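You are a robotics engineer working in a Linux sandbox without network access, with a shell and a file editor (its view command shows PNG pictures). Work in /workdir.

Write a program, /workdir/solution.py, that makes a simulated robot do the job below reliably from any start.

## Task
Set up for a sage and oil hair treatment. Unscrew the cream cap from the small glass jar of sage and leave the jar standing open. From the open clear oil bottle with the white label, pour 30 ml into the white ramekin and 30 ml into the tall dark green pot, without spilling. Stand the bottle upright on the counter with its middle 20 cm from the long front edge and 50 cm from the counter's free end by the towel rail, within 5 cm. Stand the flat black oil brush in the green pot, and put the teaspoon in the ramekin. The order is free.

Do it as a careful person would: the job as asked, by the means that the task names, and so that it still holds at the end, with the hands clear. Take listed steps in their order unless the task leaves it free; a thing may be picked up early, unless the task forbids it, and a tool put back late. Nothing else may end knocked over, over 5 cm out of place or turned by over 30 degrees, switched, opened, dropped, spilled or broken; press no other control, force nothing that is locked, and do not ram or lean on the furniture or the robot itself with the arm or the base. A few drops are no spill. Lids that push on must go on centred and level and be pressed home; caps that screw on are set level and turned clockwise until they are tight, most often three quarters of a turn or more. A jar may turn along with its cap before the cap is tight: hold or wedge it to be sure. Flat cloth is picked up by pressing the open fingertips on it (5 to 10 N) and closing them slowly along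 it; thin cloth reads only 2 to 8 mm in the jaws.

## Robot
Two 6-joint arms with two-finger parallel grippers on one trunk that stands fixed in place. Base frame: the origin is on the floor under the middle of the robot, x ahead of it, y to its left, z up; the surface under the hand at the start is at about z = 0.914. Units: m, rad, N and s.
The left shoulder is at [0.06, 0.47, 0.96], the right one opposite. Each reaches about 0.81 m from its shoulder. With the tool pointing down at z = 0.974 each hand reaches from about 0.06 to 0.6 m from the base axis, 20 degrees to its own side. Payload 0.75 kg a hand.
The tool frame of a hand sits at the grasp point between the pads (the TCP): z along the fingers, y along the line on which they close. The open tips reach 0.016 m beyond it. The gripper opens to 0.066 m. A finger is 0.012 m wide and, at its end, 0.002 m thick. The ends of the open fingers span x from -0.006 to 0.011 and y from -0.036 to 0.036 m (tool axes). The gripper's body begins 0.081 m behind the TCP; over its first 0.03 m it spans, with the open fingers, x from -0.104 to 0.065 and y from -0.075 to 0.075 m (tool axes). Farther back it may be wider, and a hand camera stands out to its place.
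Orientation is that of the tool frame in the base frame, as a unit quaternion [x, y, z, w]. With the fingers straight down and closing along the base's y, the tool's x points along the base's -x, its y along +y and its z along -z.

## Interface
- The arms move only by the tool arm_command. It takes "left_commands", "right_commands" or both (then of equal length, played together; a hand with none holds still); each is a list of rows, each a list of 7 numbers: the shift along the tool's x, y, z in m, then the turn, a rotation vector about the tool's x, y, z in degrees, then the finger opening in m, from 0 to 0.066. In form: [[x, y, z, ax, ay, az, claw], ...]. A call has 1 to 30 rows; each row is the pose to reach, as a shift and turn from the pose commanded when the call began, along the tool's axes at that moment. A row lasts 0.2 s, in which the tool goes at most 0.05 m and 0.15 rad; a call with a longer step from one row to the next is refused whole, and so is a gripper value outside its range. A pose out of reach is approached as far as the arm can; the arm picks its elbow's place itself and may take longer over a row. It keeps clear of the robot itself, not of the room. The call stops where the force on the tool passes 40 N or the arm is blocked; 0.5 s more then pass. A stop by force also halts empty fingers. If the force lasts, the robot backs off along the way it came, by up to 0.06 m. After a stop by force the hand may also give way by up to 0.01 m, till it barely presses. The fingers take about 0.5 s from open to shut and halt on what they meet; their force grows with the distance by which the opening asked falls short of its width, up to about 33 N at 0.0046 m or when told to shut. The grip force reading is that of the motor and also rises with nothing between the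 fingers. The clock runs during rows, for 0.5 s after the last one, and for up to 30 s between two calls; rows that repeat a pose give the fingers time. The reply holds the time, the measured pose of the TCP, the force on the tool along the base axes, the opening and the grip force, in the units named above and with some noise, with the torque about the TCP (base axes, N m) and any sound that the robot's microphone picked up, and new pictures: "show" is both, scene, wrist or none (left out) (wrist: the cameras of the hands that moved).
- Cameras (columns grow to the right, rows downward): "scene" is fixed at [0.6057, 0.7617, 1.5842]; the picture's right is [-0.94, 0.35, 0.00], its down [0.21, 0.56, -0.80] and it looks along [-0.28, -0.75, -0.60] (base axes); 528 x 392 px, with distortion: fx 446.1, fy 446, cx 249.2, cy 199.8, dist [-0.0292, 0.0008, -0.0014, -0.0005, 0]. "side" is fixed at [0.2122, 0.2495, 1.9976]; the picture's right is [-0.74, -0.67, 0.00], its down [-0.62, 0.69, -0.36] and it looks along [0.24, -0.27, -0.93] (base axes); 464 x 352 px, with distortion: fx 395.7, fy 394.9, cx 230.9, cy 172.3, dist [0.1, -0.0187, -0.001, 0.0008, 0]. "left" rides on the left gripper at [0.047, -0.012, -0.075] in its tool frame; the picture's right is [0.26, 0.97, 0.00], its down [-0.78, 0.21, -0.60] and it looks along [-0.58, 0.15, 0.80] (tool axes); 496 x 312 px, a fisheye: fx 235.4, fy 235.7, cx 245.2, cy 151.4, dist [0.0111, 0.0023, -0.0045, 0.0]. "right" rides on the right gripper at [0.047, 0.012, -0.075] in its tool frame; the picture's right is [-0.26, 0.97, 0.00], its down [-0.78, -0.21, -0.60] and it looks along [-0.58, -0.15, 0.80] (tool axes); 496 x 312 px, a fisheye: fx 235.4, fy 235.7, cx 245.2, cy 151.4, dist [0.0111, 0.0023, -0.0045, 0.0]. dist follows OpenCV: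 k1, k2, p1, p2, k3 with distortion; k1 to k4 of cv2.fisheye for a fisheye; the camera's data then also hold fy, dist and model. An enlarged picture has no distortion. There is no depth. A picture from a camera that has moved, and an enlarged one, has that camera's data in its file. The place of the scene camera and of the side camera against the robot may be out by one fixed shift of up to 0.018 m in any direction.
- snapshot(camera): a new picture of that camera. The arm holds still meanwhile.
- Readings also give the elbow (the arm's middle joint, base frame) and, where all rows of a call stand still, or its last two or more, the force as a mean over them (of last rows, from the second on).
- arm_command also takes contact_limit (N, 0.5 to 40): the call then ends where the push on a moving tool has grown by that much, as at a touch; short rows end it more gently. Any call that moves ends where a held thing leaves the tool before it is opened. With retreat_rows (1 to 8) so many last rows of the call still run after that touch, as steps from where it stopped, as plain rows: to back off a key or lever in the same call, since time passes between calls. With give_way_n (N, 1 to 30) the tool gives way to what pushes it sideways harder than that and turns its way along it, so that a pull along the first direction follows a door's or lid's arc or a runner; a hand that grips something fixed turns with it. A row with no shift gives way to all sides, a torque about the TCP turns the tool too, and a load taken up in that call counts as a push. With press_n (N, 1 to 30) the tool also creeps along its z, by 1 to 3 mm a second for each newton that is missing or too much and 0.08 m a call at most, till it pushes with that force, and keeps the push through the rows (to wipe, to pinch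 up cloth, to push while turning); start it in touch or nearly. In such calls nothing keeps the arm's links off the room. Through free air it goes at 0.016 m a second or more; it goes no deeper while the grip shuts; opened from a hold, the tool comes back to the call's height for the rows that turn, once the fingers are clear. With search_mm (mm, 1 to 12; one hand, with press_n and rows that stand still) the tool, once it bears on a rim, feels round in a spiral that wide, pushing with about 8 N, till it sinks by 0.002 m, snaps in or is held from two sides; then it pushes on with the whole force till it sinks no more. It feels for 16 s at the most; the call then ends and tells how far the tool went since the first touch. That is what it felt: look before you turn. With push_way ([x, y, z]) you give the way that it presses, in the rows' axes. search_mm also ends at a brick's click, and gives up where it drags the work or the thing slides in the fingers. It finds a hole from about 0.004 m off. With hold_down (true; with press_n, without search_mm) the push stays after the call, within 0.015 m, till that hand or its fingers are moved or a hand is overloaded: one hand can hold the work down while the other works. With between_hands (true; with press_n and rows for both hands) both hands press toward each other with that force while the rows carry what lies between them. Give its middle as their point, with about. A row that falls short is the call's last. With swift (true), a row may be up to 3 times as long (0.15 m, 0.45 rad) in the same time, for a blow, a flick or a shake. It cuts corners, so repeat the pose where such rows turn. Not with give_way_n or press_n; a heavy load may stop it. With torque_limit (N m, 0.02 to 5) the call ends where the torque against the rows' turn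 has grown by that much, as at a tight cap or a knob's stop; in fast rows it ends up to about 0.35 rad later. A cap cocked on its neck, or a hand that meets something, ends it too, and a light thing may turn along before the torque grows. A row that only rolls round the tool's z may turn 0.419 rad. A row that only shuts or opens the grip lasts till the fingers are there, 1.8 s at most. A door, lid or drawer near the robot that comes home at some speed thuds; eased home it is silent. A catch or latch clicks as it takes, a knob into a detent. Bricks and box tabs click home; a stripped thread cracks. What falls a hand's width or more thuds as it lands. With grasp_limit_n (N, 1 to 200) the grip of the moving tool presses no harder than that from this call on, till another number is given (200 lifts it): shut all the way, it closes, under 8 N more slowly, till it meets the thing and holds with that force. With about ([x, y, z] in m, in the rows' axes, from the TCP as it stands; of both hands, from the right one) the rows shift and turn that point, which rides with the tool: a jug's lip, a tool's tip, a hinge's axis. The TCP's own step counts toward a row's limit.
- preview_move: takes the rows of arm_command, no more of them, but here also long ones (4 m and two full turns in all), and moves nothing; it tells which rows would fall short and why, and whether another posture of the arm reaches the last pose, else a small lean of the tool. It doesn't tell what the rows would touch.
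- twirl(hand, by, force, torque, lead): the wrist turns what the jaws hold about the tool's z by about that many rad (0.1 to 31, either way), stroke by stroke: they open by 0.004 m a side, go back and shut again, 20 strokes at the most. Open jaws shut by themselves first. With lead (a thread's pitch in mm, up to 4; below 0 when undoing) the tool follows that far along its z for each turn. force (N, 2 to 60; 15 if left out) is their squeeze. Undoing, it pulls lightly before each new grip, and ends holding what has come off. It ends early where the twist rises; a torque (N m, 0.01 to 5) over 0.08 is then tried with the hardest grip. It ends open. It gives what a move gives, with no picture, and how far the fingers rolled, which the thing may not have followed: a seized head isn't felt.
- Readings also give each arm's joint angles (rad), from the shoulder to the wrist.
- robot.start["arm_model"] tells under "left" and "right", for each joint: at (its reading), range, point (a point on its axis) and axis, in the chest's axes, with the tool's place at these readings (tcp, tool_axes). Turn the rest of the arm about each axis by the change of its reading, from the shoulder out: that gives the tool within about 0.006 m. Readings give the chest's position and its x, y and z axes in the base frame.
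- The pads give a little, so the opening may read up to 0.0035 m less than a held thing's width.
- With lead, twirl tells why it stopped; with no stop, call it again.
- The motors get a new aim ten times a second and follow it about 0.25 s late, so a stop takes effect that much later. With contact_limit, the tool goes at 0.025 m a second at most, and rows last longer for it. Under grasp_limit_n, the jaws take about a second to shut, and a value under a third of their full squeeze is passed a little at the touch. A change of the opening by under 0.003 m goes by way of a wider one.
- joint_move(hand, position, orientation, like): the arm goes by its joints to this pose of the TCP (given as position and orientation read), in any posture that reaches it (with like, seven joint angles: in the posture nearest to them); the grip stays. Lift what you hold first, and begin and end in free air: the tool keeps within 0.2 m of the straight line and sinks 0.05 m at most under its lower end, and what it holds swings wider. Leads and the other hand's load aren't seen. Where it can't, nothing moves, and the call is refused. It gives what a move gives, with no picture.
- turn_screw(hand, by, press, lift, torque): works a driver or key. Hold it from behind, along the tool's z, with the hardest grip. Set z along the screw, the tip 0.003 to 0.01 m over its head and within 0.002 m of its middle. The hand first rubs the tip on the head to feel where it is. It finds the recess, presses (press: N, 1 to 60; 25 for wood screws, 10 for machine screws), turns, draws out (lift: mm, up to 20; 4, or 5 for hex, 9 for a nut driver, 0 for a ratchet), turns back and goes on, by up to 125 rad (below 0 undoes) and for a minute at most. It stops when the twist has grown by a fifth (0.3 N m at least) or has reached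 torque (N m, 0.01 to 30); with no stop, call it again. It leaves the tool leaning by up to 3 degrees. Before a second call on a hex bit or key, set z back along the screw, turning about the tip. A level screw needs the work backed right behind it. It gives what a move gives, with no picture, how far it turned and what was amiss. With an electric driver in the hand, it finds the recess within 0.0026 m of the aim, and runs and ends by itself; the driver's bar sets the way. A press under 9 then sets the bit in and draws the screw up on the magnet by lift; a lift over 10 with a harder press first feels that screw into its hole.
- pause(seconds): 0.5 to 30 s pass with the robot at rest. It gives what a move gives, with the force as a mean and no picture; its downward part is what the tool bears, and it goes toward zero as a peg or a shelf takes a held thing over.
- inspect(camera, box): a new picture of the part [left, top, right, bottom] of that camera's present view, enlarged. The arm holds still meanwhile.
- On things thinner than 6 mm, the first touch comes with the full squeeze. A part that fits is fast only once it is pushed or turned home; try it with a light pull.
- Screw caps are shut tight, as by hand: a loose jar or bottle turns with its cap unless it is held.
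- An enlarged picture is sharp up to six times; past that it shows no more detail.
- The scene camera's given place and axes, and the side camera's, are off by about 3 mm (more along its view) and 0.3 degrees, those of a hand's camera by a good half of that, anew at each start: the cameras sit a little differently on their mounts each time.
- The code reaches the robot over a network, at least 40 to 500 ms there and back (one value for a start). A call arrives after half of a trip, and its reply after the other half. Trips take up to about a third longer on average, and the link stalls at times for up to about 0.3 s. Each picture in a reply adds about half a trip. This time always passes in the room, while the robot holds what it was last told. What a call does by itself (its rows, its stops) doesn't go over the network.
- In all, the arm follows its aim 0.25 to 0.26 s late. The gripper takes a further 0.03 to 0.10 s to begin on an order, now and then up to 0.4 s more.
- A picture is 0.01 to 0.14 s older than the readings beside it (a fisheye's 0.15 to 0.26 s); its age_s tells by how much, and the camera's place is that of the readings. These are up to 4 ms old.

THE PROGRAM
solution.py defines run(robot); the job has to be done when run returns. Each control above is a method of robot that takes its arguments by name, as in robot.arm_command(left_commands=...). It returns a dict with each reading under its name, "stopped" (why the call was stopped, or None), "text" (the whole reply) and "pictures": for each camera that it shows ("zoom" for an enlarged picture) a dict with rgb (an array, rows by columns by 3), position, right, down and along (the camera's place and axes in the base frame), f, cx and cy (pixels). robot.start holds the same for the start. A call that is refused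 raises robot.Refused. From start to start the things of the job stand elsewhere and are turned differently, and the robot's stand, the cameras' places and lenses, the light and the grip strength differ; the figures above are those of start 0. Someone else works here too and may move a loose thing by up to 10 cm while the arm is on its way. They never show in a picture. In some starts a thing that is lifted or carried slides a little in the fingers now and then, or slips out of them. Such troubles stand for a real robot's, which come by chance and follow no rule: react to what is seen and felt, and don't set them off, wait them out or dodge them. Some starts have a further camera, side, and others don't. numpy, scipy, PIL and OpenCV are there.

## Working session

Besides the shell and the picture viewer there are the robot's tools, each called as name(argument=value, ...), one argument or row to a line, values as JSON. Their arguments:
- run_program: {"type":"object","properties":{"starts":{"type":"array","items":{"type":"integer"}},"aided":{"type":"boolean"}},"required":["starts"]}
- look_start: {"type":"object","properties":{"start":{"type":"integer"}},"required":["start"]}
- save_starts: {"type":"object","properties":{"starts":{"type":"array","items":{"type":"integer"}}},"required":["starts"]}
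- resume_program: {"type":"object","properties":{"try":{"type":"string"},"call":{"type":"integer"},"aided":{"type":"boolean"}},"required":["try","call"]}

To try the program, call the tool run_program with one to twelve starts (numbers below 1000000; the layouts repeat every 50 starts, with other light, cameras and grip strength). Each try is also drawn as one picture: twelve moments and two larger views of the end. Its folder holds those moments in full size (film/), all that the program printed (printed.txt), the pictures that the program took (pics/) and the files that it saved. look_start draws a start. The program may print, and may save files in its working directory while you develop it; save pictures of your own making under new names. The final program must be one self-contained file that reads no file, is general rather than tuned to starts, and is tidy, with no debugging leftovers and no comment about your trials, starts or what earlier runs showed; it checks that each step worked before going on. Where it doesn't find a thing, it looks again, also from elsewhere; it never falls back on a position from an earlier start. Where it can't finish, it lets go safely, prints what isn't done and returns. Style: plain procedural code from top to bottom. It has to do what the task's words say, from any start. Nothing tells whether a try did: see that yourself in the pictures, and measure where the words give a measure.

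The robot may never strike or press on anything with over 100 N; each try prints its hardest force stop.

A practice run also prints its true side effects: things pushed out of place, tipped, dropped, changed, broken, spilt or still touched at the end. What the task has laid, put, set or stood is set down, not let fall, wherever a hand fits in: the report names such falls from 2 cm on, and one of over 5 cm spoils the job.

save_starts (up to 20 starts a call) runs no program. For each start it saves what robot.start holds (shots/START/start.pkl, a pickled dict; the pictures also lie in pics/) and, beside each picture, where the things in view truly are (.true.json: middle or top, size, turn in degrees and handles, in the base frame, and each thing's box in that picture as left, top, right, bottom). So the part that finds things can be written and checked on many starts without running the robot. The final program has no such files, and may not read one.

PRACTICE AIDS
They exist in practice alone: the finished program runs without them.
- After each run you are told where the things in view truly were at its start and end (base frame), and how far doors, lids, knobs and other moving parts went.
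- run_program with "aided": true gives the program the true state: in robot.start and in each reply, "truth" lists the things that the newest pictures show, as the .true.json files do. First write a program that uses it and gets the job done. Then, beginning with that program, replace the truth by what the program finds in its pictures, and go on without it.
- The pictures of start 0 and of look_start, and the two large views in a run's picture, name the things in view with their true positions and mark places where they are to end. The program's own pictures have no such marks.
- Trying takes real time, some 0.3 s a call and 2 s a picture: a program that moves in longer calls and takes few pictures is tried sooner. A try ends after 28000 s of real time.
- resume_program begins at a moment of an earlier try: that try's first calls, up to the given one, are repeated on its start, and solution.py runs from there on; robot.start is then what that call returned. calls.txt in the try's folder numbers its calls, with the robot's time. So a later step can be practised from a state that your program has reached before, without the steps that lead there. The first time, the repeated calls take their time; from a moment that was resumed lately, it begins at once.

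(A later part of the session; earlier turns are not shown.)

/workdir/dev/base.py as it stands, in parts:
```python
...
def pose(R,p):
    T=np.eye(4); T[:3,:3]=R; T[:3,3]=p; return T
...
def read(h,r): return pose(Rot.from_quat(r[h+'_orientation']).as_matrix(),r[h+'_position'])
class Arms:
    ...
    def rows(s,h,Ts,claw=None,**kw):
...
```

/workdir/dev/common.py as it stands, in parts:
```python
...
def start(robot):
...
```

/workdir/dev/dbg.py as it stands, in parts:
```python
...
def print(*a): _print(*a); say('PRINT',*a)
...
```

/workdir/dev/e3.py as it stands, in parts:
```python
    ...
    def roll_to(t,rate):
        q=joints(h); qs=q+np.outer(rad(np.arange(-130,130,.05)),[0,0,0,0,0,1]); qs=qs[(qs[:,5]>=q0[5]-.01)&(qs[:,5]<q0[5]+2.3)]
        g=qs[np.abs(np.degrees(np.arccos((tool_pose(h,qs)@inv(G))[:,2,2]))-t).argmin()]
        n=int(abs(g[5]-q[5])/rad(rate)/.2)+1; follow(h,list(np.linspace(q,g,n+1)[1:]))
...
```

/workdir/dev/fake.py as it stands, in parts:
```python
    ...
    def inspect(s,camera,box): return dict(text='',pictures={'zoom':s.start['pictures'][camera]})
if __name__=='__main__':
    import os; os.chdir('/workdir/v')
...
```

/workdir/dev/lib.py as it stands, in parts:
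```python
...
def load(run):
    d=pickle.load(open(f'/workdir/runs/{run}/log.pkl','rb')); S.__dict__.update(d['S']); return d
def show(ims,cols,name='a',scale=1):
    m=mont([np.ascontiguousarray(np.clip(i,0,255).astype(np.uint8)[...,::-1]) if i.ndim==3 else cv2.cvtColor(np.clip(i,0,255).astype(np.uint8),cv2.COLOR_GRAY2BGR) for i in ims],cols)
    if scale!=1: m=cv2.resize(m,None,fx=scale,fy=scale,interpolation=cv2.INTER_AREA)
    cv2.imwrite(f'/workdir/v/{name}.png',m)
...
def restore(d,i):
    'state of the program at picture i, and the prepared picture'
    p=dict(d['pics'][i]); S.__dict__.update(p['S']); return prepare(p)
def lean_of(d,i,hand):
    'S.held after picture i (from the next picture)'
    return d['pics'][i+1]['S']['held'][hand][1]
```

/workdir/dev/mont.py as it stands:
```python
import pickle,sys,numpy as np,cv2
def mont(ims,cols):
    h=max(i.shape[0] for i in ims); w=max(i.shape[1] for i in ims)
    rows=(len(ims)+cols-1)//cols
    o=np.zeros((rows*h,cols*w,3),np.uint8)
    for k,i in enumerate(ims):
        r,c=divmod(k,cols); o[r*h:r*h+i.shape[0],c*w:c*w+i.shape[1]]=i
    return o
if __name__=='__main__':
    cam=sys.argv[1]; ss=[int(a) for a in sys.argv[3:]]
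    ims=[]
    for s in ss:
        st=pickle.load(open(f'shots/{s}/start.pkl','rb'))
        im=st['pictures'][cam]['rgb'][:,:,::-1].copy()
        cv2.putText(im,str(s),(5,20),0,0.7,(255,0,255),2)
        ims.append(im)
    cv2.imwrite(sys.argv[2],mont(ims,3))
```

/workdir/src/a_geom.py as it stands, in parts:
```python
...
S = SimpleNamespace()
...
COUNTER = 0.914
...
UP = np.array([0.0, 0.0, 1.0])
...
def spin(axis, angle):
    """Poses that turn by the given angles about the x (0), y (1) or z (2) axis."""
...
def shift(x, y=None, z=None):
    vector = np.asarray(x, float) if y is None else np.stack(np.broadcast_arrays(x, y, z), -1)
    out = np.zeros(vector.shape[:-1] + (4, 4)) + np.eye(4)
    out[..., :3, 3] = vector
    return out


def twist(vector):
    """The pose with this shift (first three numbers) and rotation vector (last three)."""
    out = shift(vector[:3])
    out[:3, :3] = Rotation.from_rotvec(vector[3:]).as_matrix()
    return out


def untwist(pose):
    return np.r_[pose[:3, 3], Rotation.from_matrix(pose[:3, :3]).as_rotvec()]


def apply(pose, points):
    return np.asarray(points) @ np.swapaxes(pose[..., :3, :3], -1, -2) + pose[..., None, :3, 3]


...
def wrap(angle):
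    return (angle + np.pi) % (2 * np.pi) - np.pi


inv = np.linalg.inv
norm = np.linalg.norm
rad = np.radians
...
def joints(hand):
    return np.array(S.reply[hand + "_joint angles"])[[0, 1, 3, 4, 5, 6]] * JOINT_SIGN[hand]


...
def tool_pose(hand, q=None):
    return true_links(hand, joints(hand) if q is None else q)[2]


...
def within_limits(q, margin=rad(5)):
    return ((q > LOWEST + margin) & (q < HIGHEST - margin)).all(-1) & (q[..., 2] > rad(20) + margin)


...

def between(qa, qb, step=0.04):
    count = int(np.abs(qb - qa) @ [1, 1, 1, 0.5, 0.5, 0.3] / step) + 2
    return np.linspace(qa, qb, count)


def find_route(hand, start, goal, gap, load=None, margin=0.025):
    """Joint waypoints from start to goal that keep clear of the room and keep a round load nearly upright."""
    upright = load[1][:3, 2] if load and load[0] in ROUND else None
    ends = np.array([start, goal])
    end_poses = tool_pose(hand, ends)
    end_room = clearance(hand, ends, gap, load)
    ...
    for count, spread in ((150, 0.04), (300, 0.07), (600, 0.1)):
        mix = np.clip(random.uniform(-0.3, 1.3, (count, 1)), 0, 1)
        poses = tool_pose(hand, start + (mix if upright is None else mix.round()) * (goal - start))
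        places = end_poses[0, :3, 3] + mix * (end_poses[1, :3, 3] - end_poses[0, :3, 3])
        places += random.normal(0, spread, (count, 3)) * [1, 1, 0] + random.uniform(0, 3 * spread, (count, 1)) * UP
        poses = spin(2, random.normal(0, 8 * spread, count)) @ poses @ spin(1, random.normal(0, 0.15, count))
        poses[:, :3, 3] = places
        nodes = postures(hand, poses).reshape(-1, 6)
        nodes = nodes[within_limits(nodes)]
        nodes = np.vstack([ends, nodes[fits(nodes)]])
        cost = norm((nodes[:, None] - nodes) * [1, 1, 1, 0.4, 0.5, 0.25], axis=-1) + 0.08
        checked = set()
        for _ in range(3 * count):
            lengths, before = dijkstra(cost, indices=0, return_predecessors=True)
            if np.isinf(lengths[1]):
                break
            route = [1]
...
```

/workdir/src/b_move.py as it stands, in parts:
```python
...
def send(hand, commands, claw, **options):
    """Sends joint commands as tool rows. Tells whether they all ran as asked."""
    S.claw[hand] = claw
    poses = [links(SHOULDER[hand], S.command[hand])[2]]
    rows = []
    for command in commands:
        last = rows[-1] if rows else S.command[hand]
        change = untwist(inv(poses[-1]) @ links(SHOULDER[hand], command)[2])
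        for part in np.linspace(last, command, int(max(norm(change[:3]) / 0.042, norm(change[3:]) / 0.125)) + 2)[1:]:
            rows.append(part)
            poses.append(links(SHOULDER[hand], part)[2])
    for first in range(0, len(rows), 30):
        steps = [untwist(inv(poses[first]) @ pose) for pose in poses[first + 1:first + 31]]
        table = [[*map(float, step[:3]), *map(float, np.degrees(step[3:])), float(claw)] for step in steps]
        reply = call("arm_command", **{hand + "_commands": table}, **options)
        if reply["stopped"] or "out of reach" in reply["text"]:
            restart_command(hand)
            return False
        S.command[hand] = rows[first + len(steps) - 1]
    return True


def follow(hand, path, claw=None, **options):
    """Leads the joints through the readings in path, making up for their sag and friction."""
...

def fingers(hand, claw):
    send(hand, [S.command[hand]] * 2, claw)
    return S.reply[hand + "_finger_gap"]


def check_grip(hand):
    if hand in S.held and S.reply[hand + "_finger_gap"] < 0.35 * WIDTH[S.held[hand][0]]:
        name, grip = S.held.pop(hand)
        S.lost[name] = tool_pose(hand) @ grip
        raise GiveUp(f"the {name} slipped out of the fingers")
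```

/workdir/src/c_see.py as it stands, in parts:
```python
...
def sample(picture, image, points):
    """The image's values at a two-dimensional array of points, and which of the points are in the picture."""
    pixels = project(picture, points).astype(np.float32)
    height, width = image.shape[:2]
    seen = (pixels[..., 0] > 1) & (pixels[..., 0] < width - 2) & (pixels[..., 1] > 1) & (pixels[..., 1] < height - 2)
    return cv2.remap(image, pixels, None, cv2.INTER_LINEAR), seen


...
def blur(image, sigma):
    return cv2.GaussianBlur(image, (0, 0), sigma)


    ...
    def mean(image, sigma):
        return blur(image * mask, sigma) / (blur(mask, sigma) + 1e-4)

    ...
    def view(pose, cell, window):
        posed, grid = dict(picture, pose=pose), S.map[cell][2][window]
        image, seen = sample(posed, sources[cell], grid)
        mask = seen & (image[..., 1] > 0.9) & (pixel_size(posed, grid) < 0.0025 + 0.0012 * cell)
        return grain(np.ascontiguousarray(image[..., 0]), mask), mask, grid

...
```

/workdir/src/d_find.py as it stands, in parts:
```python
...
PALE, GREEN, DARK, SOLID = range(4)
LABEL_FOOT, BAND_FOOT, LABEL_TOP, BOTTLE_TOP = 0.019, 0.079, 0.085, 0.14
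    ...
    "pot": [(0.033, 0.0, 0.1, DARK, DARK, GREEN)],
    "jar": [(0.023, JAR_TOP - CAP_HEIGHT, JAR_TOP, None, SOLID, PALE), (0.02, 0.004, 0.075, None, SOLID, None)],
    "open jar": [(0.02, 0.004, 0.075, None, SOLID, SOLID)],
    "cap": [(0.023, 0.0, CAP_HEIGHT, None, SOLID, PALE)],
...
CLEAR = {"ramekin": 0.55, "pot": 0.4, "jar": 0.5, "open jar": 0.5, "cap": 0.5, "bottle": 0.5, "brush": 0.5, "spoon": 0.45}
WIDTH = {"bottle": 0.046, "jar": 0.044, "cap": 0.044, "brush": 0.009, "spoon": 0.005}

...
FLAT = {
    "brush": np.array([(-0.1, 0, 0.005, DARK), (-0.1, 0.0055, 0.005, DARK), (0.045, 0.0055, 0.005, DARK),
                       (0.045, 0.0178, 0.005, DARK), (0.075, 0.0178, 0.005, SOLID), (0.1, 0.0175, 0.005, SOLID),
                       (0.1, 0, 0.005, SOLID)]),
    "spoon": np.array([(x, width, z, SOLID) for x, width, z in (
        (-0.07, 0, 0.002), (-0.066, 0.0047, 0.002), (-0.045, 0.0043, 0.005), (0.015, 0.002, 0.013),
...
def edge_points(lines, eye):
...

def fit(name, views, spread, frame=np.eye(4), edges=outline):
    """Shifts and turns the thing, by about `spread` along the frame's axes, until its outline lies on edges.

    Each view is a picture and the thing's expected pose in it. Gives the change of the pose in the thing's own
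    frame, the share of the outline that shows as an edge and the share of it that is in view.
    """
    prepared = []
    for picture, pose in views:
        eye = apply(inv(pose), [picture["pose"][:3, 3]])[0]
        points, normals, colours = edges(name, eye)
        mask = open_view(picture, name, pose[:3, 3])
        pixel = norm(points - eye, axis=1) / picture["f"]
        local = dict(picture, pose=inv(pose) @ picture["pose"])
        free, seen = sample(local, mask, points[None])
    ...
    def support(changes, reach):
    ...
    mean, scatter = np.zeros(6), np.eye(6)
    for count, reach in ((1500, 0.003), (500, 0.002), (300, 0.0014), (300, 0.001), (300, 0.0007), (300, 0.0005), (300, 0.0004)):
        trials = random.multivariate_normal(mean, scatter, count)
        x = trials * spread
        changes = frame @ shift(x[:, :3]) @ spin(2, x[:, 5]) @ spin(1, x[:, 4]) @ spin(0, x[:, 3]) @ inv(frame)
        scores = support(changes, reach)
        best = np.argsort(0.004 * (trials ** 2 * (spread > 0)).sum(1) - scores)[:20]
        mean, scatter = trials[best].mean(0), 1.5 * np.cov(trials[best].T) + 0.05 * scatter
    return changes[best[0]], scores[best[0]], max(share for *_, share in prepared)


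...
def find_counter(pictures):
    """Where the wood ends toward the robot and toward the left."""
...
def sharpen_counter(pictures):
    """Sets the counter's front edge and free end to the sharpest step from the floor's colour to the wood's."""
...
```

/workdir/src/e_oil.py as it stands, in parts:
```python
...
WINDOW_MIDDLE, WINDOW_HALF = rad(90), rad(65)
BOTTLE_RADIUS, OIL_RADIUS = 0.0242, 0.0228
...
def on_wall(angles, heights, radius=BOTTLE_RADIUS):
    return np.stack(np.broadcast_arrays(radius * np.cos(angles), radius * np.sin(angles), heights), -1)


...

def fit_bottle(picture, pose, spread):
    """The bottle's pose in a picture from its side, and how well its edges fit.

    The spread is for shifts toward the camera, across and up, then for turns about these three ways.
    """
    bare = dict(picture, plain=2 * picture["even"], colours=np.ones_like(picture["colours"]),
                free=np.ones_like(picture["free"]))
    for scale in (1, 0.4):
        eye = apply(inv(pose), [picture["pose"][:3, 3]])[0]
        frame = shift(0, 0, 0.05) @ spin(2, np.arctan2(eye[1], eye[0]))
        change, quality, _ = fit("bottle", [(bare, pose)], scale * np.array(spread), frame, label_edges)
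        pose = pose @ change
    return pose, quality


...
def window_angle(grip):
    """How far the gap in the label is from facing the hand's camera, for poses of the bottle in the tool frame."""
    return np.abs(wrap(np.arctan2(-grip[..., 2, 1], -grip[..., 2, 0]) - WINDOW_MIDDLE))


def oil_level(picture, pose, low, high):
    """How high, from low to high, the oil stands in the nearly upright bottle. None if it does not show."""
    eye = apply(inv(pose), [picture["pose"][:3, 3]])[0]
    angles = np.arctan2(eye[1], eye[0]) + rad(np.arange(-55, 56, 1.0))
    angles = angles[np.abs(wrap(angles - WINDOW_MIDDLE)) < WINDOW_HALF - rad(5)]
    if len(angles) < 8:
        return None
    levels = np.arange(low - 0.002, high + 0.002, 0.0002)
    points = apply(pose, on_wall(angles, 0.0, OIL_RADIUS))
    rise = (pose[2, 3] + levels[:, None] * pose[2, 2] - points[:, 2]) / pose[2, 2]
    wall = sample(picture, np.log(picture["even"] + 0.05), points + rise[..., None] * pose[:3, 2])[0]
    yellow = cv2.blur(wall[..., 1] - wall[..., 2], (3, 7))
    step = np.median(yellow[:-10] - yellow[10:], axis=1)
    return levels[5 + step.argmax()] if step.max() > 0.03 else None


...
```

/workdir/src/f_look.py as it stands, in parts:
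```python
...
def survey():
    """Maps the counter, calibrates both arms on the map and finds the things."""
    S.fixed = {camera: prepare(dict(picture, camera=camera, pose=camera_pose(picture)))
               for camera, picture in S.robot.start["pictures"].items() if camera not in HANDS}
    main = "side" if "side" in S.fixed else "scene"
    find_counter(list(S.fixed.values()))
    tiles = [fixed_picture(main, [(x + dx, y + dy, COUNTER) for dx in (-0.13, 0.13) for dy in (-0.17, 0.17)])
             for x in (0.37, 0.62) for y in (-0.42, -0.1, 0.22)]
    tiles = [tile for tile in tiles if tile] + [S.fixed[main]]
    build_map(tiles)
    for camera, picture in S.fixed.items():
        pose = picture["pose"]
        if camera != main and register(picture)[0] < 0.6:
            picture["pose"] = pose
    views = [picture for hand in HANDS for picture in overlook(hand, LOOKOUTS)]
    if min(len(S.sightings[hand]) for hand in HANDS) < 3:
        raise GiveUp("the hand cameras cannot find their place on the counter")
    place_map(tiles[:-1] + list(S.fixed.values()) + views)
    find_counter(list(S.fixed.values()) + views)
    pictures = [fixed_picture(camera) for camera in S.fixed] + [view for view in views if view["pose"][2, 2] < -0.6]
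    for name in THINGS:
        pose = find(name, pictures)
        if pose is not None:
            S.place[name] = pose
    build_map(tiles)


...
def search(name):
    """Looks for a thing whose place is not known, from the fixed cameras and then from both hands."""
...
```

```bash
cd /workdir && export OMP_NUM_THREADS=1 && cat > /tmp/lv2.py <<'E'
exec(open('/workdir/dev/lib.py').read())
ims=[]
for run,ids in (('009_start0',((22,.079),(26,.065),(30,.058),(34,.045),(44,.046))),('009_start3',((21,.079),(26,.064),(35,.05),(39,.046),(45,.046)))):
    d=load(run)
    for i,c in ids:
        p=restore(d,i); hand=p['camera']; pose=tool_pose(hand)@lean_of(d,i,hand)
        eye = apply(inv(pose), [p["pose"][:3, 3]])[0]
        angles = np.arctan2(eye[1], eye[0]) + rad(np.linspace(-70, 70, 280))
        levels = np.linspace(c+.012,c-.012,360)
        points = apply(pose, on_wall(angles, 0.0, OIL_RADIUS))
        rise = (pose[2, 3] + levels[:, None] * pose[2, 2] - points[:, 2]) / pose[2, 2]
        im = sample(p, p['rgb'], points + rise[..., None] * pose[:3, 2])[0].astype(float)
        im=np.clip((im-30)*1.5,0,255); im[::15,:4]=0; im[180,:12]=0; im[:,-2:]=0
        ims.append(im); print(run,i,np.degrees(np.arccos(pose[2,2])).round(1),eye.round(3))
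show(ims,5)
E
python3 /tmp/lv2.py
```

```text
009_start0 22 1.5 [-0.069  0.041  0.033]
009_start0 26 0.6 [-0.071  0.041  0.035]
009_start0 30 1.1 [-0.071  0.041  0.037]
009_start0 34 0.3 [-0.07   0.041  0.035]
009_start0 44 0.5 [-0.011  0.08   0.037]
009_start3 21 2.7 [-0.05   0.062  0.027]
009_start3 26 1.2 [-0.052  0.064  0.03 ]
009_start3 35 1.9 [0.005 0.082 0.031]
009_start3 39 3.8 [-0.     0.081  0.028]
009_start3 45 2.1 [-0.072  0.04   0.046]
```

View /workdir/v/a.png

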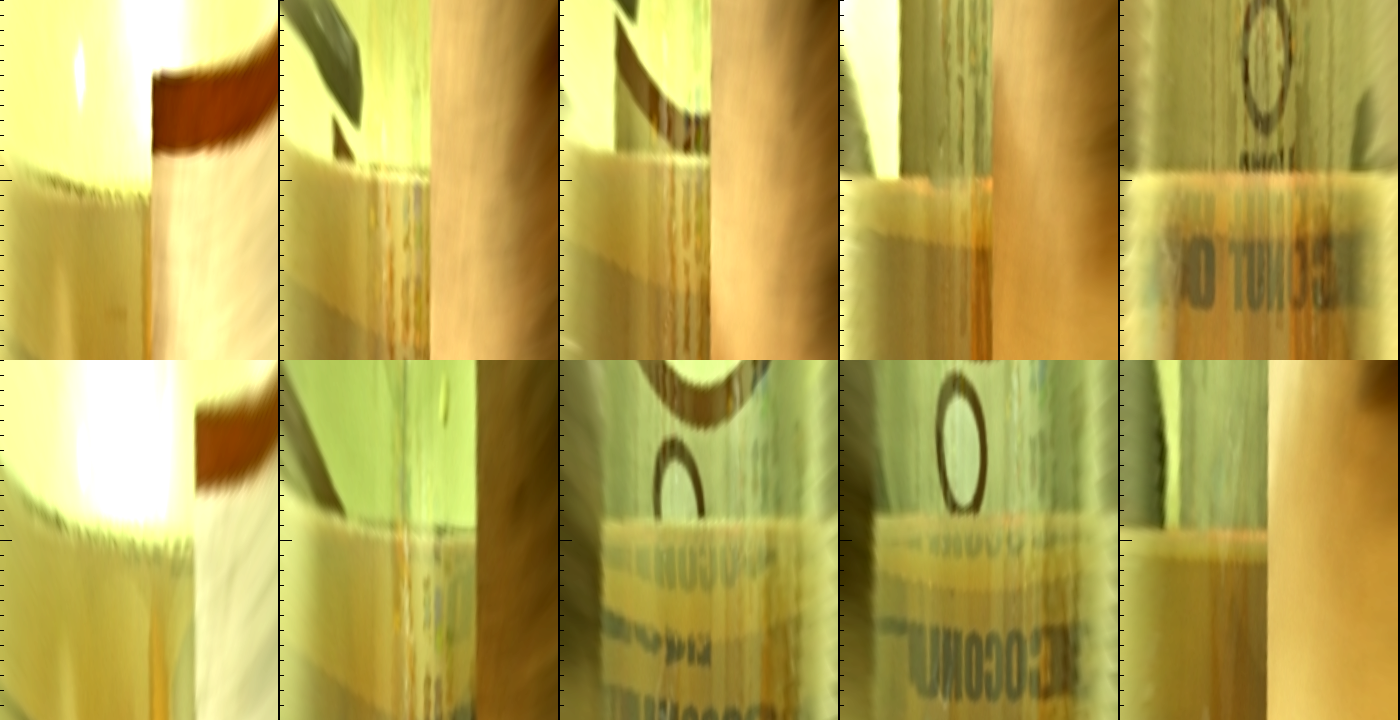

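```bash
cd /workdir && export OMP_NUM_THREADS=1 && cat > /tmp/j.py <<'E'
exec(open('/workdir/dev/lib.py').read())
ims=[]
for run,ids in (('009_start0',(82,96,110)),('009_start3',(62,70))):
    d=load(run)
    for i in ids:
        p=restore(d,i); t=p['truth']['sage jar']; c=np.r_[t['centre'][:2],COUNTER]+({'0':[-.002,0,0],'3':[-.001,-.006,0]}[run[-1]])
        eye=p['pose'][:3,3]; a=(c-eye)*[1,1,0]; a/=norm(a); b=np.cross(UP,a)
        U,Z=np.meshgrid(np.linspace(.035,-.035,281),np.linspace(.11,-.015,501))
        im=sample(p,p['rgb'],c+U[...,None]*b+Z[...,None]*UP)[0].copy()
        for u in (-.02,0,.02): im[::8,int(round(140+u*4000))]=(0,0,255)
        for z in (0,.075,.083,.099): im[int(round((.11-z)*4000)),::8]=(0,0,255)
        ims.append(im); print(run,i,(eye-c).round(3),t['size'])
show(ims,5)
E
python3 /tmp/j.py
```

```text
009_start0 82 [-0.139  0.024 -0.005] [0.041, 0.041, 0.094]
009_start0 96 [-0.142 -0.002 -0.003] [0.041, 0.041, 0.094]
009_start0 110 [-0.134  0.05  -0.008] [0.041, 0.041, 0.094]
009_start3 62 [-0.133  0.05  -0.008] [0.041, 0.041, 0.094]
009_start3 70 [-0.131  0.049 -0.007] [0.041, 0.041, 0.094]
```

View /workdir/v/a.png

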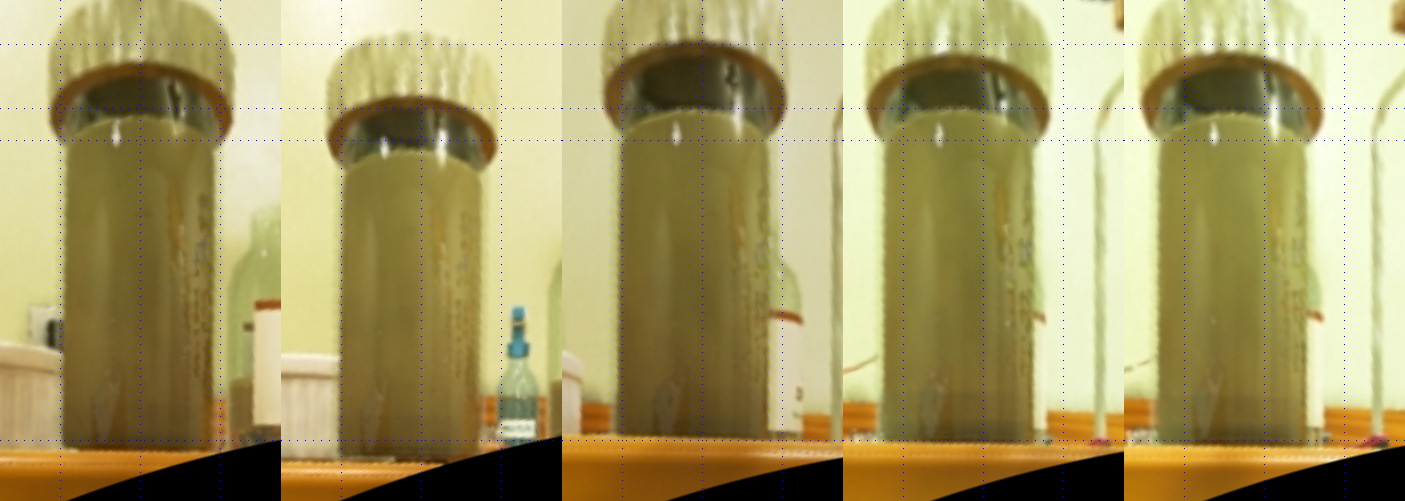

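```bash
cd /workdir && python3 - <<'E'
import re
def sub(f,a,b,n=1):
    s=open(f).read(); assert s.count(a)>=1,(f,a); assert n==0 or s.count(a)==n,(f,a,s.count(a)); open(f,'w').write(s.replace(a,b))
open('/workdir/dev/ed.py','w').write('''def sub(f,a,b,n=1):
    f='/workdir/'+f; s=open(f).read(); assert s.count(a)>=1,(f,a); assert n==0 or s.count(a)==n,(f,a,s.count(a)); open(f,'w').write(s.replace(a,b))
def swap(f,name,new):
    'replaces the top-level function'
    import re
    f='/workdir/'+f; s=open(f).read(); m=re.search(r'^def '+name+r'\\(.*?(?=^\\S|\\Z)',s,re.S|re.M); 
    m=re.search(r'^def '+name+r'\\([^\\n]*\\n(?:(?:[ \\t][^\\n]*)?\\n)*',s,re.M); assert m,name
    tail='\\n\\n' if m.end()<len(s) else ''
    open(f,'w').write(s[:m.start()]+(new.strip('\\n')+'\\n'+tail if new.strip() else '')+s[m.end():])
''')
exec(open('/workdir/dev/ed.py').read())
swap('src/a_geom.py','between','''
def between(qa, qb, step=0.04):
    """Postures from qa to qb. While the wrist passes through straight, the other joints rest."""
    corners = [qa, qb]
    if qa[4] * qb[4] < 0:
        middle = qa + (qb - qa) * qa[4] / (qa[4] - qb[4])
        corners[1:1] = [middle + np.eye(6)[4] * np.clip(q[4], -0.25, 0.25) for q in (qa, qb)]
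    return np.vstack([np.linspace(a, b, int(np.abs(b - a) @ [1, 1, 1, 0.5, 0.5, 0.3] / step) + 2)
                      for a, b in zip(corners, corners[1:])])
''')
sub('src/a_geom.py','nodes = nodes[within_limits(nodes)]','nodes = nodes[within_limits(nodes) & (np.abs(nodes[:, 4]) > 0.25)]')
sub('src/b_move.py','''        table = [[''','''        for last, step in zip(steps, steps[1:]):
            if last[3:] @ step[3:] < -1:
                step[3:] *= 1 - 2 * np.pi / norm(step[3:])
        table = [[''')
sub('src/b_move.py','''def fingers(hand, claw):''','''def roll_to(hand, angle, speed=35):
    """Turns the last joint alone to this reading, at so many degrees a second."""
    here = joints(hand)
    steps = np.linspace(0, angle - here[5], int(abs(angle - here[5]) / rad(speed) / 0.2) + 2)[1:]
    follow(hand, list(here + np.outer(steps, np.eye(6)[5])))
    check_grip(hand)


def fingers(hand, claw):''')
sub('src/d_find.py','(0.02, 0.004, 0.075, None, SOLID, None)]','(0.0187, 0.004, 0.07, None, SOLID, None)]')
sub('src/d_find.py','[(0.02, 0.004, 0.075, None, SOLID, SOLID)]','[(0.0187, 0.004, 0.071, None, SOLID, SOLID)]')
sub('src/d_find.py','"jar": 0.044, "cap"','"jar": 0.044, "open jar": 0.038, "cap"')
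sub('src/d_find.py','frame=np.eye(4), edges=outline):','frame=np.eye(4), edges=outline, stay=0.0):')
sub('src/d_find.py','''    frame, the share of the outline that shows as an edge and the share of it that is in view.
''','''    frame, the share of the outline that shows as an edge and the share of it that is in view. The pose only
    changes if that puts a share of more than `stay` on edges.
''')
sub('src/d_find.py','''    return changes[best[0]], scores[best[0]], max(share for *_, share in prepared)''','''    unchanged, in_view = support(np.eye(4)[None], reach)[0], max(share for *_, share in prepared)
    if unchanged + stay > scores[best[0]]:
        return np.eye(4), unchanged, in_view
    return changes[best[0]], scores[best[0]], in_view''')
swap('src/e_oil.py','fit_bottle','''
def fit_bottle(picture, pose, spread, stay=0.0):
    """The bottle's pose in a picture from its side, and how well its edges fit.

    The spread is for shifts toward the camera, across and up, then for turns about these three ways.
    """
    bare = dict(picture, plain=2 * picture["even"], colours=np.ones_like(picture["colours"]),
                free=np.ones_like(picture["free"]))
    for scale in (1, 0.4):
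        eye = apply(inv(pose), [picture["pose"][:3, 3]])[0]
        frame = shift(0, 0, 0.05) @ spin(2, np.arctan2(eye[1], eye[0]))
        change, quality, _ = fit("bottle", [(bare, pose)], scale * np.array(spread), frame, label_edges, stay)
        pose = pose @ change
    return pose, quality
''')
sub('src/e_oil.py','''    yellow = cv2.blur(wall[..., 1] - wall[..., 2], (3, 7))
    step = np.median(yellow[:-10] - yellow[10:], axis=1)''','''    amber = cv2.blur(wall[..., 0] - wall[..., 1], (3, 7))
    step = np.median(amber[:-10] - amber[10:], axis=1)''')
sub('src/f_look.py','''    find_counter(list(S.fixed.values()) + views)
''','''    find_counter(list(S.fixed.values()) + views)
    sharpen_counter(views)
''')
E
cat > /tmp/st.py <<'E'
exec(open('/workdir/dev/lib.py').read())
_fit=fit
for run in ('009_start0','009_start3'):
    d=load(run); grip=None
    for p in d['pics']:
        if 'look_in_hand' not in p['why'][:2]: continue
        i=p['i']; first='pick' in p['why'][:5] and 'reach' not in p['why'][:6]; p=restore(d,i); hand=p['camera']; name,g=S.held[hand]; tool=tool_pose(hand)
        if first: grip=g
        if name=='bottle':
            f=lambda st: fit_bottle(p,tool@grip,[0.003, 0.0012, 0.005, rad(0.5), rad(3), rad(4)],st)
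        else:
            reach = 0.004 if name in FLAT else 0.002
            spread = np.array([reach, 0.0015, 0.001, 0, rad(4) * (name in FLAT), rad(0.7)])
            def f(st):
                c,q,s=fit(name, [(p, tool @ grip)], spread, inv(grip) @ shift(0, 0, 0.012),outline,st); return tool@grip@c,q
        a,qa=f(0); b,qb=f(9); j=untwist(inv(b)@a)
        print(run[-1],i,name,'first' if first else '     ',f'{qb:.2f} -> {qa:.2f}',(j[:3]*1e3).round(1),np.degrees(j[3:]).round(1))
        if first or qa>qb+.12: grip=inv(tool)@a
E
OMP_NUM_THREADS=1 python3 /tmp/st.py
```

```text
0 21 bottle first 0.49 -> 0.92 [-2.8  0.8 -0.8] [0.9 1.2 0.9]
0 22 bottle       0.92 -> 0.93 [-0.1  0.4  0.6] [ 0.  -0.2  0.4]
0 23 bottle       0.93 -> 0.96 [ 2.5 -2.   0.2] [-1.3 -2.  -0.7]
0 26 bottle       0.80 -> 0.94 [ 2.5 -1.6  0. ] [-1.3 -1.9 -0.9]
0 27 bottle       0.91 -> 0.94 [ 0.2 -0.3  0.3] [-0.5 -0.4  0.5]
0 30 bottle       0.93 -> 0.94 [ 1.3 -0.9  0.3] [-0.7 -0.9  0.4]
0 31 bottle       0.88 -> 0.94 [-1.8  1.6  0.1] [0.6 1.3 1.6]
0 34 bottle       0.90 -> 0.93 [-1.2  1.5 -0. ] [0.7 1.2 1.3]
0 35 bottle       0.88 -> 0.93 [0.3 0.7 0.3] [-0.2 -0.4  1.6]
0 38 bottle       0.88 -> 0.94 [-1.1  1.5 -0.1] [0.5 0.5 1.7]
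0 44 bottle first 0.74 -> 0.95 [-0.8  3.3 -3.2] [ 0.4 -0.   2.3]
0 45 bottle       0.87 -> 0.98 [-0.6  0.2 -1.2] [-0.4  0.2  4.3]
0 48 bottle       0.89 -> 0.94 [-0.3 -0.5 -2.6] [-0.6  0.2  2.4]
0 54 bottle first 0.75 -> 0.94 [ 0.3  1.5 -2. ] [0.2 0.3 0.1]
0 55 bottle       0.84 -> 0.99 [-0.5 -0.8 -0.3] [-0.9  0.1  0.2]
0 58 bottle       0.79 -> 0.91 [-0.1  0.4 -4.7] [-0.4 -0.4 -1.9]
0 64 bottle first 0.64 -> 0.93 [-1.8 -0.3 -0.8] [-0.1 -0.1  0.3]
0 65 bottle       0.73 -> 0.95 [-1.  -0.7 -0.5] [ 0.3  0.7 -0.5]
0 71 spoon first 0.70 -> 0.80 [-2.7 -0.2  1.5] [-0.1 -0.4 -0.2]
0 72 spoon       0.74 -> 0.86 [-0.3 -0.4  3.2] [-0.1 -3.2 -0.2]
0 78 jar first 0.42 -> 0.66 [-2.9 -0.9  0.1] [-0.1 -0.   0.2]
0 79 jar       0.68 -> 0.79 [-0.9 -0.5  0.7] [-0.1 -0.   0.2]
0 117 brush first 0.60 -> 0.82 [0.5 0.3 2.4] [ 0.  -0.4  0.5]
0 118 brush       0.36 -> 0.90 [ 2.4 -1.8  1.3] [ 0.   0.3 -0.2]
0 121 brush       0.53 -> 0.89 [-1.1  0.9 -0.1] [ 0.   1.  -0.2]
0 127 brush first 0.51 -> 0.87 [ 0.9 -1.3  1.5] [-0.  -0.8 -1. ]
0 128 brush       0.47 -> 0.88 [ 2.9 -0.9  0.9] [ 0.  -0.   0.5]
3 21 bottle first 0.54 -> 0.93 [-3.7  3.2  2.8] [1.7 1.7 2.4]
3 22 bottle       0.92 -> 0.94 [-0.4  0.9  0.1] [ 0.6  0.3 -0.2]
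3 23 bottle       0.75 -> 0.88 [ 1.7 -2.4  0.4] [-1.8 -1.2 -1.2]
3 26 bottle       0.84 -> 0.92 [-0.4 -0.7 -0.2] [-0.4  0.  -0.4]
3 27 bottle       0.64 -> 0.91 [-3.   2.9 -0.4] [1.3 1.5 1.1]
3 31 bottle first 0.38 -> 0.91 [1.2 0.3 0. ] [ 0.   0.3 -0.1]
3 32 bottle       0.82 -> 0.89 [-0.5 -1.3 -0.1] [0.  0.3 0.2]
3 35 bottle       0.81 -> 0.90 [ 0.2 -1.5 -3. ] [ -1.    0.1 -12. ]
3 36 bottle       0.75 -> 0.92 [-0.2 -2.5 -0. ] [-0.4  0.   1.2]
3 39 bottle       0.62 -> 0.83 [ 1.   2.6 -2.8] [ 1.6 -0.8 -5.3]
3 40 bottle       0.76 -> 0.92 [1.8 3.4 1.4] [ 3.2 -1.2 -7.3]
3 44 bottle first 0.51 -> 0.92 [ -1.2  -0.1 -12.7] [-0.1  0.4 -0.6]
3 45 bottle       0.80 -> 0.92 [-1.2  0.5 -0.8] [0.4 0.8 0. ]
3 51 spoon first 0.82 -> 0.88 [-0.4 -0.2  0.2] [-0.  -0.  -0.1]
3 52 spoon       0.67 -> 0.83 [-0.6 -0.9 -2.4] [ 0.   4.8 -0.4]
3 58 jar first 0.46 -> 0.74 [0.7 0.5 0.9] [-0.2 -0.   0.4]
3 59 jar       0.65 -> 0.73 [-0.2  0.5  0.5] [-0.1 -0.   0.3]
3 79 jar first 0.32 -> 0.46 [-0.   0.5  2.2] [ 0.  -0.   0.2]
3 80 jar       0.19 -> 0.34 [-0.6  2.3 -0.3] [ 0.  -0.   0.1]
3 86 brush first 0.60 -> 0.81 [ 2.6  1.2 -0.1] [-0.   2.5  0.3]
3 87 brush       0.83 -> 0.92 [ 0.7 -0.4  2.6] [-0.  -2.3 -0.4]
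3 90 brush       0.73 -> 0.85 [-1.3  1.2 -1.5] [-0.   2.9  0.6]
3 96 brush first 0.43 -> 0.82 [2.8 0.8 0.9] [ 0.   0.7 -0.6]
3 97 brush       0.58 -> 0.93 [ 2.4 -0.5  0.5] [ 0.  -0.4  0.3]
3 100 brush       0.69 -> 0.82 [ 1.2  1.2 -2.6] [-0.1  4.6  0.8]
3 106 brush first 0.69 -> 0.86 [-0.3  0.8  0.6] [-0.   0.7  0.2]
3 107 brush       0.52 -> 0.94 [ 0.2 -1.2  0.9] [ 0.  -0.5 -0.3]
3 110 brush       0.56 -> 0.87 [ 2.1  1.  -1.4] [-0.   2.4  0.3]
```

```bash
cd /workdir && export OMP_NUM_THREADS=1 && cat > /tmp/c.py <<'E'
exec(open('/workdir/dev/lib.py').read())
d=load('009_start0'); rows=[]
for box in ((195,225,275,275),(140,25,220,75)):
    for i in (21,22,23,26,27,30,31,34,35,38):
        im=cv2.resize(d['pics'][i]['rgb'][box[1]:box[3],box[0]:box[2]],None,fx=3.6,fy=3.6,interpolation=cv2.INTER_CUBIC); im[::36,::4]=(0,0,255); im[::4,::36]=(0,0,255); rows.append(im)
d=load('009_start3')
for box in ((230,225,310,275),):
    for i in (31,32,35,36,39):
        im=cv2.resize(d['pics'][i]['rgb'][box[1]:box[3],box[0]:box[2]],None,fx=3.6,fy=3.6,interpolation=cv2.INTER_CUBIC); im[::36,::4]=(0,0,255); im[::4,::36]=(0,0,255); rows.append(im)
show(rows,5)
E
python3 /tmp/c.py
```

```text
(no output)
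```

View /workdir/v/a.png

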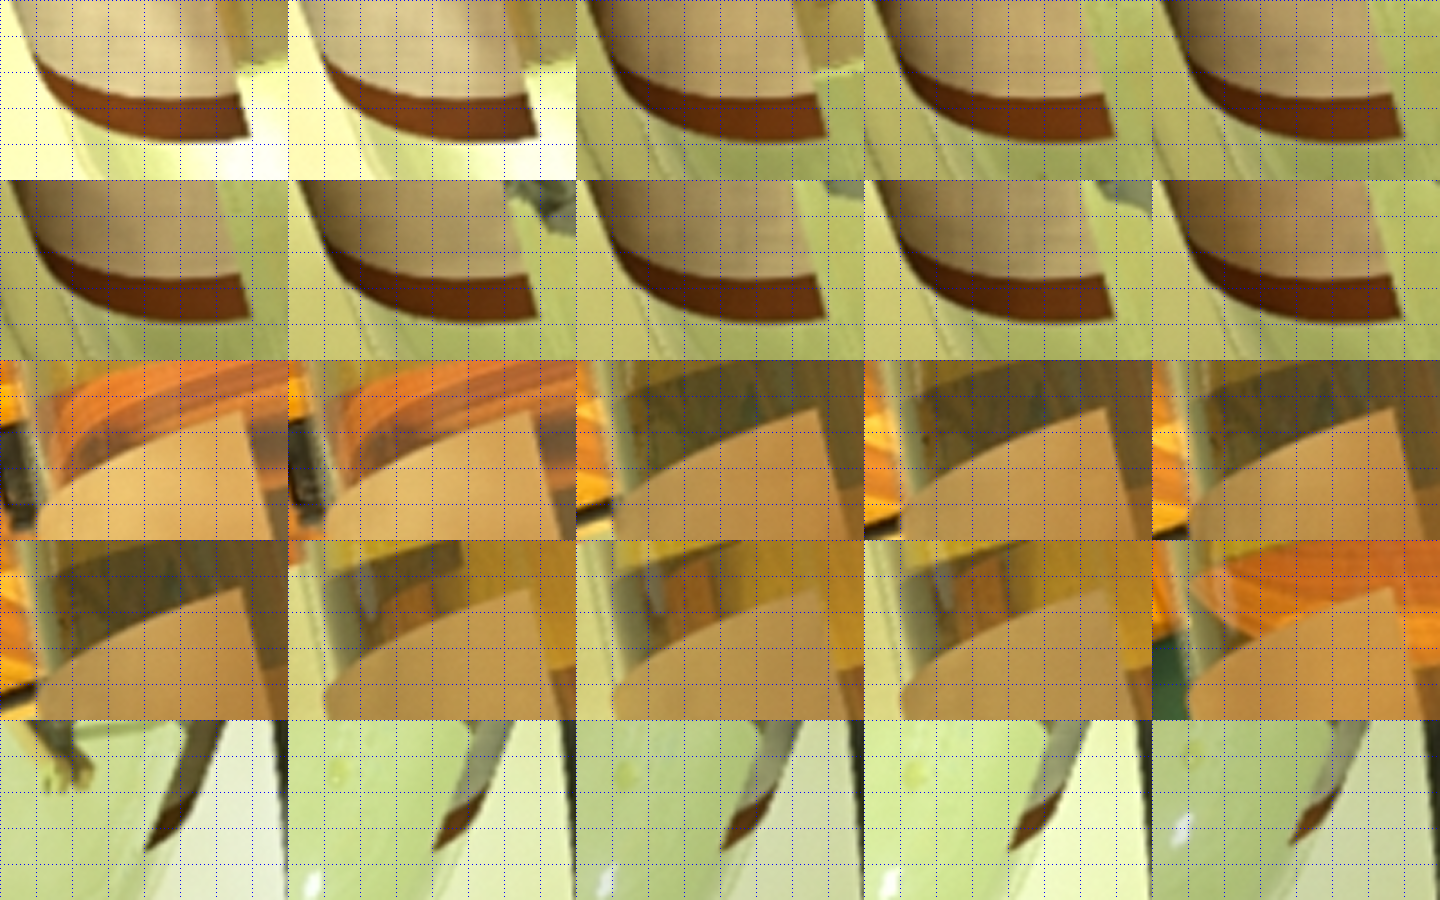

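```bash
cd /workdir && export OMP_NUM_THREADS=1 && cat > /tmp/pol.py <<'E'
exec(open('/workdir/dev/lib.py').read())
def label_lines(eye,sil=True):
    facing, half = np.arctan2(eye[1], eye[0]), np.arccos(BOTTLE_RADIUS / norm(eye[:2]))
    def covered(angle,m=0.0): return abs(wrap(angle - WINDOW_MIDDLE)) > WINDOW_HALF + m
    heights = np.linspace(LABEL_FOOT, LABEL_TOP, 31)
    ends = [angle for angle in WINDOW_MIDDLE + np.array([-1, 1]) * WINDOW_HALF if abs(wrap(angle - facing)) < half - 0.1]
    lines = [(on_wall(angle, heights), spin(2, angle)[:3, 0] + spin(2, angle)[:3, 1], 0) for angle in ends]
    for angle in (facing - half, facing + half):
        if covered(angle) and sil: lines+=[(on_wall(angle, heights[:5]), spin(2, angle)[:3, 0], 1),(on_wall(angle, heights[-8:]), spin(2, angle)[:3, 0], 1)]
    for angle in facing + np.arange(0.1 - half, half - 0.15, 0.05):
        if covered(angle + 0.025,.05):
            lines += [(on_wall(angle + np.array([0, 0.05]), z), UP, 2+k) for k,z in enumerate((LABEL_FOOT, BAND_FOOT, LABEL_TOP))]
    return edge_points(lines, eye)
def polish(p,pose,spread,prior=None):
    x=np.zeros(6); start=pose if prior is None else prior
    eye = apply(inv(pose), [p["pose"][:3, 3]])[0]
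    frame = shift(0, 0, 0.05) @ spin(2, np.arctan2(eye[1], eye[0]))
    img=np.log(p['even']+.05)
    for reach in (.002,.0014,.001,.0008,.0008):
        eye = apply(inv(pose), [p["pose"][:3, 3]])[0]
        pts,nor,kind=label_lines(eye)
        off=np.linspace(-1,1,33)*(reach+.0003)
        prof,seen=sample(p,img,apply(pose,pts)[:,None]+off[:,None]*(nor@pose[:3,:3].T)[:,None])
        g=norm(np.gradient(blur(prof.reshape(len(pts),-1,3),.01) if 0 else prof,off,axis=1),axis=-1)*.0007
        g=g*np.exp(-(off/reach)**2)
        w=(g/(g.max(1,keepdims=True)+1e-9))**4; found=(w*off).sum(1)/w.sum(1); trust=np.tanh(g.max(1)/.15)*seen.all(1)
        P=apply(inv(frame),pts); N=nor@frame[:3,:3]; J=np.c_[N,np.cross(P,N)]
        x=untwist(inv(start@frame)@pose@frame); step=np.zeros(6)
        for _ in range(4):
            W=trust/(1+((found-J@step)/(reach/5))**2)/.0005**2
            step=np.linalg.solve(J.T*W@J+np.diag(1/spread**2),J.T*W@found-x/spread**2)
        pose=pose@frame@twist(step)@inv(frame)
    r=found-J@step
    return pose,(trust*(abs(r)<.0003)).mean(),[np.median(r[kind==k])*1e3 if (kind==k).any() else np.nan for k in range(5)]
def centred(grip):
    g=grip.copy(); a=g[:3,2]; b=a*[1,0,1]; b/=norm(b); R=twist(np.r_[0,0,0,np.cross(a,b)]); c=apply(g,[[0,0,.05]])[0]
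    return shift(c*[1,0,1])@R@shift(-c)@g
if __name__=='__main__':
  BAND_FOOT,LABEL_TOP=map(float,sys.argv[1:3])
  for run,groups in (('009_start0',((21,22,23,26,27,30,31,34,35,38),(44,45,48),(54,55,58),(64,65))),('009_start3',((21,22,23,26,27),(31,32,35,36,39,40),(44,45)))):
    d=load(run)
    for ids in groups:
        ref=None
        for i in ids:
            p=restore(d,i); hand=p['camera']; tool=tool_pose(hand)
            if ref is None: g0=centred(lean_of(d,i,hand)); g=lean_of(d,i,hand)
            if i in (48,58): g=lean_of(d,i,hand)
            pose,q,r=polish(p,tool@g,np.array([.003,.0015,.005,rad(.4),rad(3),rad(4)]),tool@g0); g=inv(tool)@pose
            if ref is None: ref=g; print('   win',np.degrees(window_angle(g)).round(),'ctr',(apply(g,[[0,0,.05]])[0]*1e3).round(1),'axis y',np.degrees(g[1,2]).round(1),'lean',np.degrees(np.arctan2(-g[2,2],-g[0,2])).round(1))
            print(run[-1],i,f'{q:.2f}',((apply(g,[[0,0,.05]])-apply(ref,[[0,0,.05]]))[0]*1e3).round(1),np.degrees(untwist(g@inv(ref))[3:]).round(1),np.round(r,2))
E
python3 /tmp/pol.py .0797 .0847
```

```text
   win 69.0 ctr [ 2.3 -0.6 -7.1] axis y -0.1 lean 21.0
0 21 0.95 [0. 0. 0.] [-0.  0. -0.] [-0.01 -0.   -0.    0.04 -0.04]
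0 22 0.95 [-0.3 -0.1 -0. ] [-0.  -0.1 -0. ] [ 0.01  0.01 -0.01  0.04 -0.04]
0 23 0.96 [0.2 0.1 0.3] [-0.3 -0.  -0. ] [ 0.   -0.04  0.    0.04 -0.02]
0 26 0.95 [0.4 0.5 0.3] [-0.1 -0.2 -0. ] [ 0.01 -0.01 -0.01  0.05 -0.04]
0 27 0.96 [0.2 0.4 0.1] [-0.1 -0.2 -0. ] [-0.    0.   -0.01  0.04 -0.04]
0 30 0.96 [0.2 0.4 0.5] [-0.3 -0.1 -0. ] [ 0.   -0.02 -0.01  0.04 -0.03]
0 31 0.97 [0.  0.5 0.2] [-0.4 -0.6 -0.2] [ 0.01  0.   -0.    0.06 -0.05]
0 34 0.94 [-0.   0.5  0.5] [-0.2 -0.7 -0.1] [-0.01 -0.   -0.    0.06 -0.04]
0 35 0.94 [-0.2  0.5  0.6] [-0.3 -0.9 -0.2] [ 0.01  0.01  0.    0.06 -0.05]
0 38 0.95 [0.3 0.5 0.1] [-0.5 -0.4 -0.2] [-0.01 -0.01 -0.    0.06 -0.04]
   win 12.0 ctr [ 4.3  0.2 -7.7] axis y -0.1 lean 21.1
0 44 0.97 [0. 0. 0.] [ 0. -0. -0.] [ 0.11 -0.08   nan   nan   nan]
0 45 0.90 [ 0.3 -0.2 -0.6] [ 0.3 -0.2  0. ] [ 0.03 -0.08   nan   nan   nan]
0 48 0.79 [ 0.5 -0.2 -0.1] [ 0.9 -0.1  0.5] [ 0.08 -0.05  0.   -0.01 -0.02]
   win 9.0 ctr [ 1.8  0.4 -7.4] axis y -0.1 lean 20.9
0 54 0.95 [0. 0. 0.] [-0.  0. -0.] [ 0.03 -0.15   nan   nan   nan]
0 55 0.95 [-0.  -0.3  0. ] [ 0.2 -0.   0.1] [ 0.05 -0.13   nan   nan   nan]
0 58 0.91 [ 0.1 -0.5 -0.3] [ 0.4 -0.3  0.3] [ 0.05 -0.13   nan   nan   nan]
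   win 101.0 ctr [ 1.  -0.  -7.4] axis y -0.1 lean 21.3
0 64 0.97 [0. 0. 0.] [-0.  0.  0.] [ 0.    0.02 -0.    0.03 -0.04]
0 65 0.97 [ 0.5 -0.6 -0.3] [0.3 0.  0.1] [-0.01  0.04  0.   -0.   -0.01]
   win 48.0 ctr [ -1.9   0.1 -10.2] axis y -0.1 lean 19.5
3 21 0.96 [0. 0. 0.] [0. 0. 0.] [-0.   -0.    0.01  0.04 -0.02]
3 22 0.95 [-0.3  0.1 -0. ] [-0.1 -0.2 -0.1] [-0.01 -0.01  0.02  0.05 -0.03]
3 23 0.94 [-0.7  0.4  0.7] [-0.8 -1.2 -0.5] [-0.   -0.01  0.01  0.1  -0.07]
3 26 0.96 [-0.4  0.1  0.6] [-0.9 -1.  -0.5] [ 0.02 -0.01  0.01  0.1  -0.07]
3 27 0.95 [-0.3 -0.4  0.4] [-0.7 -1.3 -0.5] [ 0.01  0.    0.01  0.05 -0.03]
   win 29.0 ctr [-0.1  1.5 -6.7] axis y 0.0 lean 22.5
3 31 0.92 [0. 0. 0.] [ 0. -0. -0.] [ 0.02  0.03  0.05  0.2  -0.13]
3 32 0.81 [ 0.7 -1.5 -2.6] [0.1 0.2 0.2] [ 0.02 -0.   -0.    0.04 -0.06]
3 35 0.81 [ 0.8 -1.4 -3.1] [ 0.2 -0.1  0.2] [ 0.02 -0.   -0.01 -0.    0.02]
3 36 0.84 [ 0.5 -1.3 -2.9] [-0.  -0.5  0.2] [ 0.02  0.   -0.   -0.    0.05]
3 39 0.78 [ 0.7 -1.1 -2.5] [1.8 5.5 0.2] [ 0.02 -0.09  0.01  0.1  -0.65]
3 40 0.80 [ 1.1 -1.1 -2.6] [ 1.2  5.9 -0.2] [ 0.02 -0.12 -0.01  0.09 -0.69]
   win 71.0 ctr [11.9 -0.6 -2.7] axis y 0.2 lean 21.2
3 44 0.93 [0. 0. 0.] [-0. -0.  0.] [-0.    0.03 -0.    0.03 -0.02]
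3 45 0.91 [ 1.1  0.  -0.2] [ 0.1 -0.   0.1] [-0.   -0.03 -0.02  0.02 -0.01]
```

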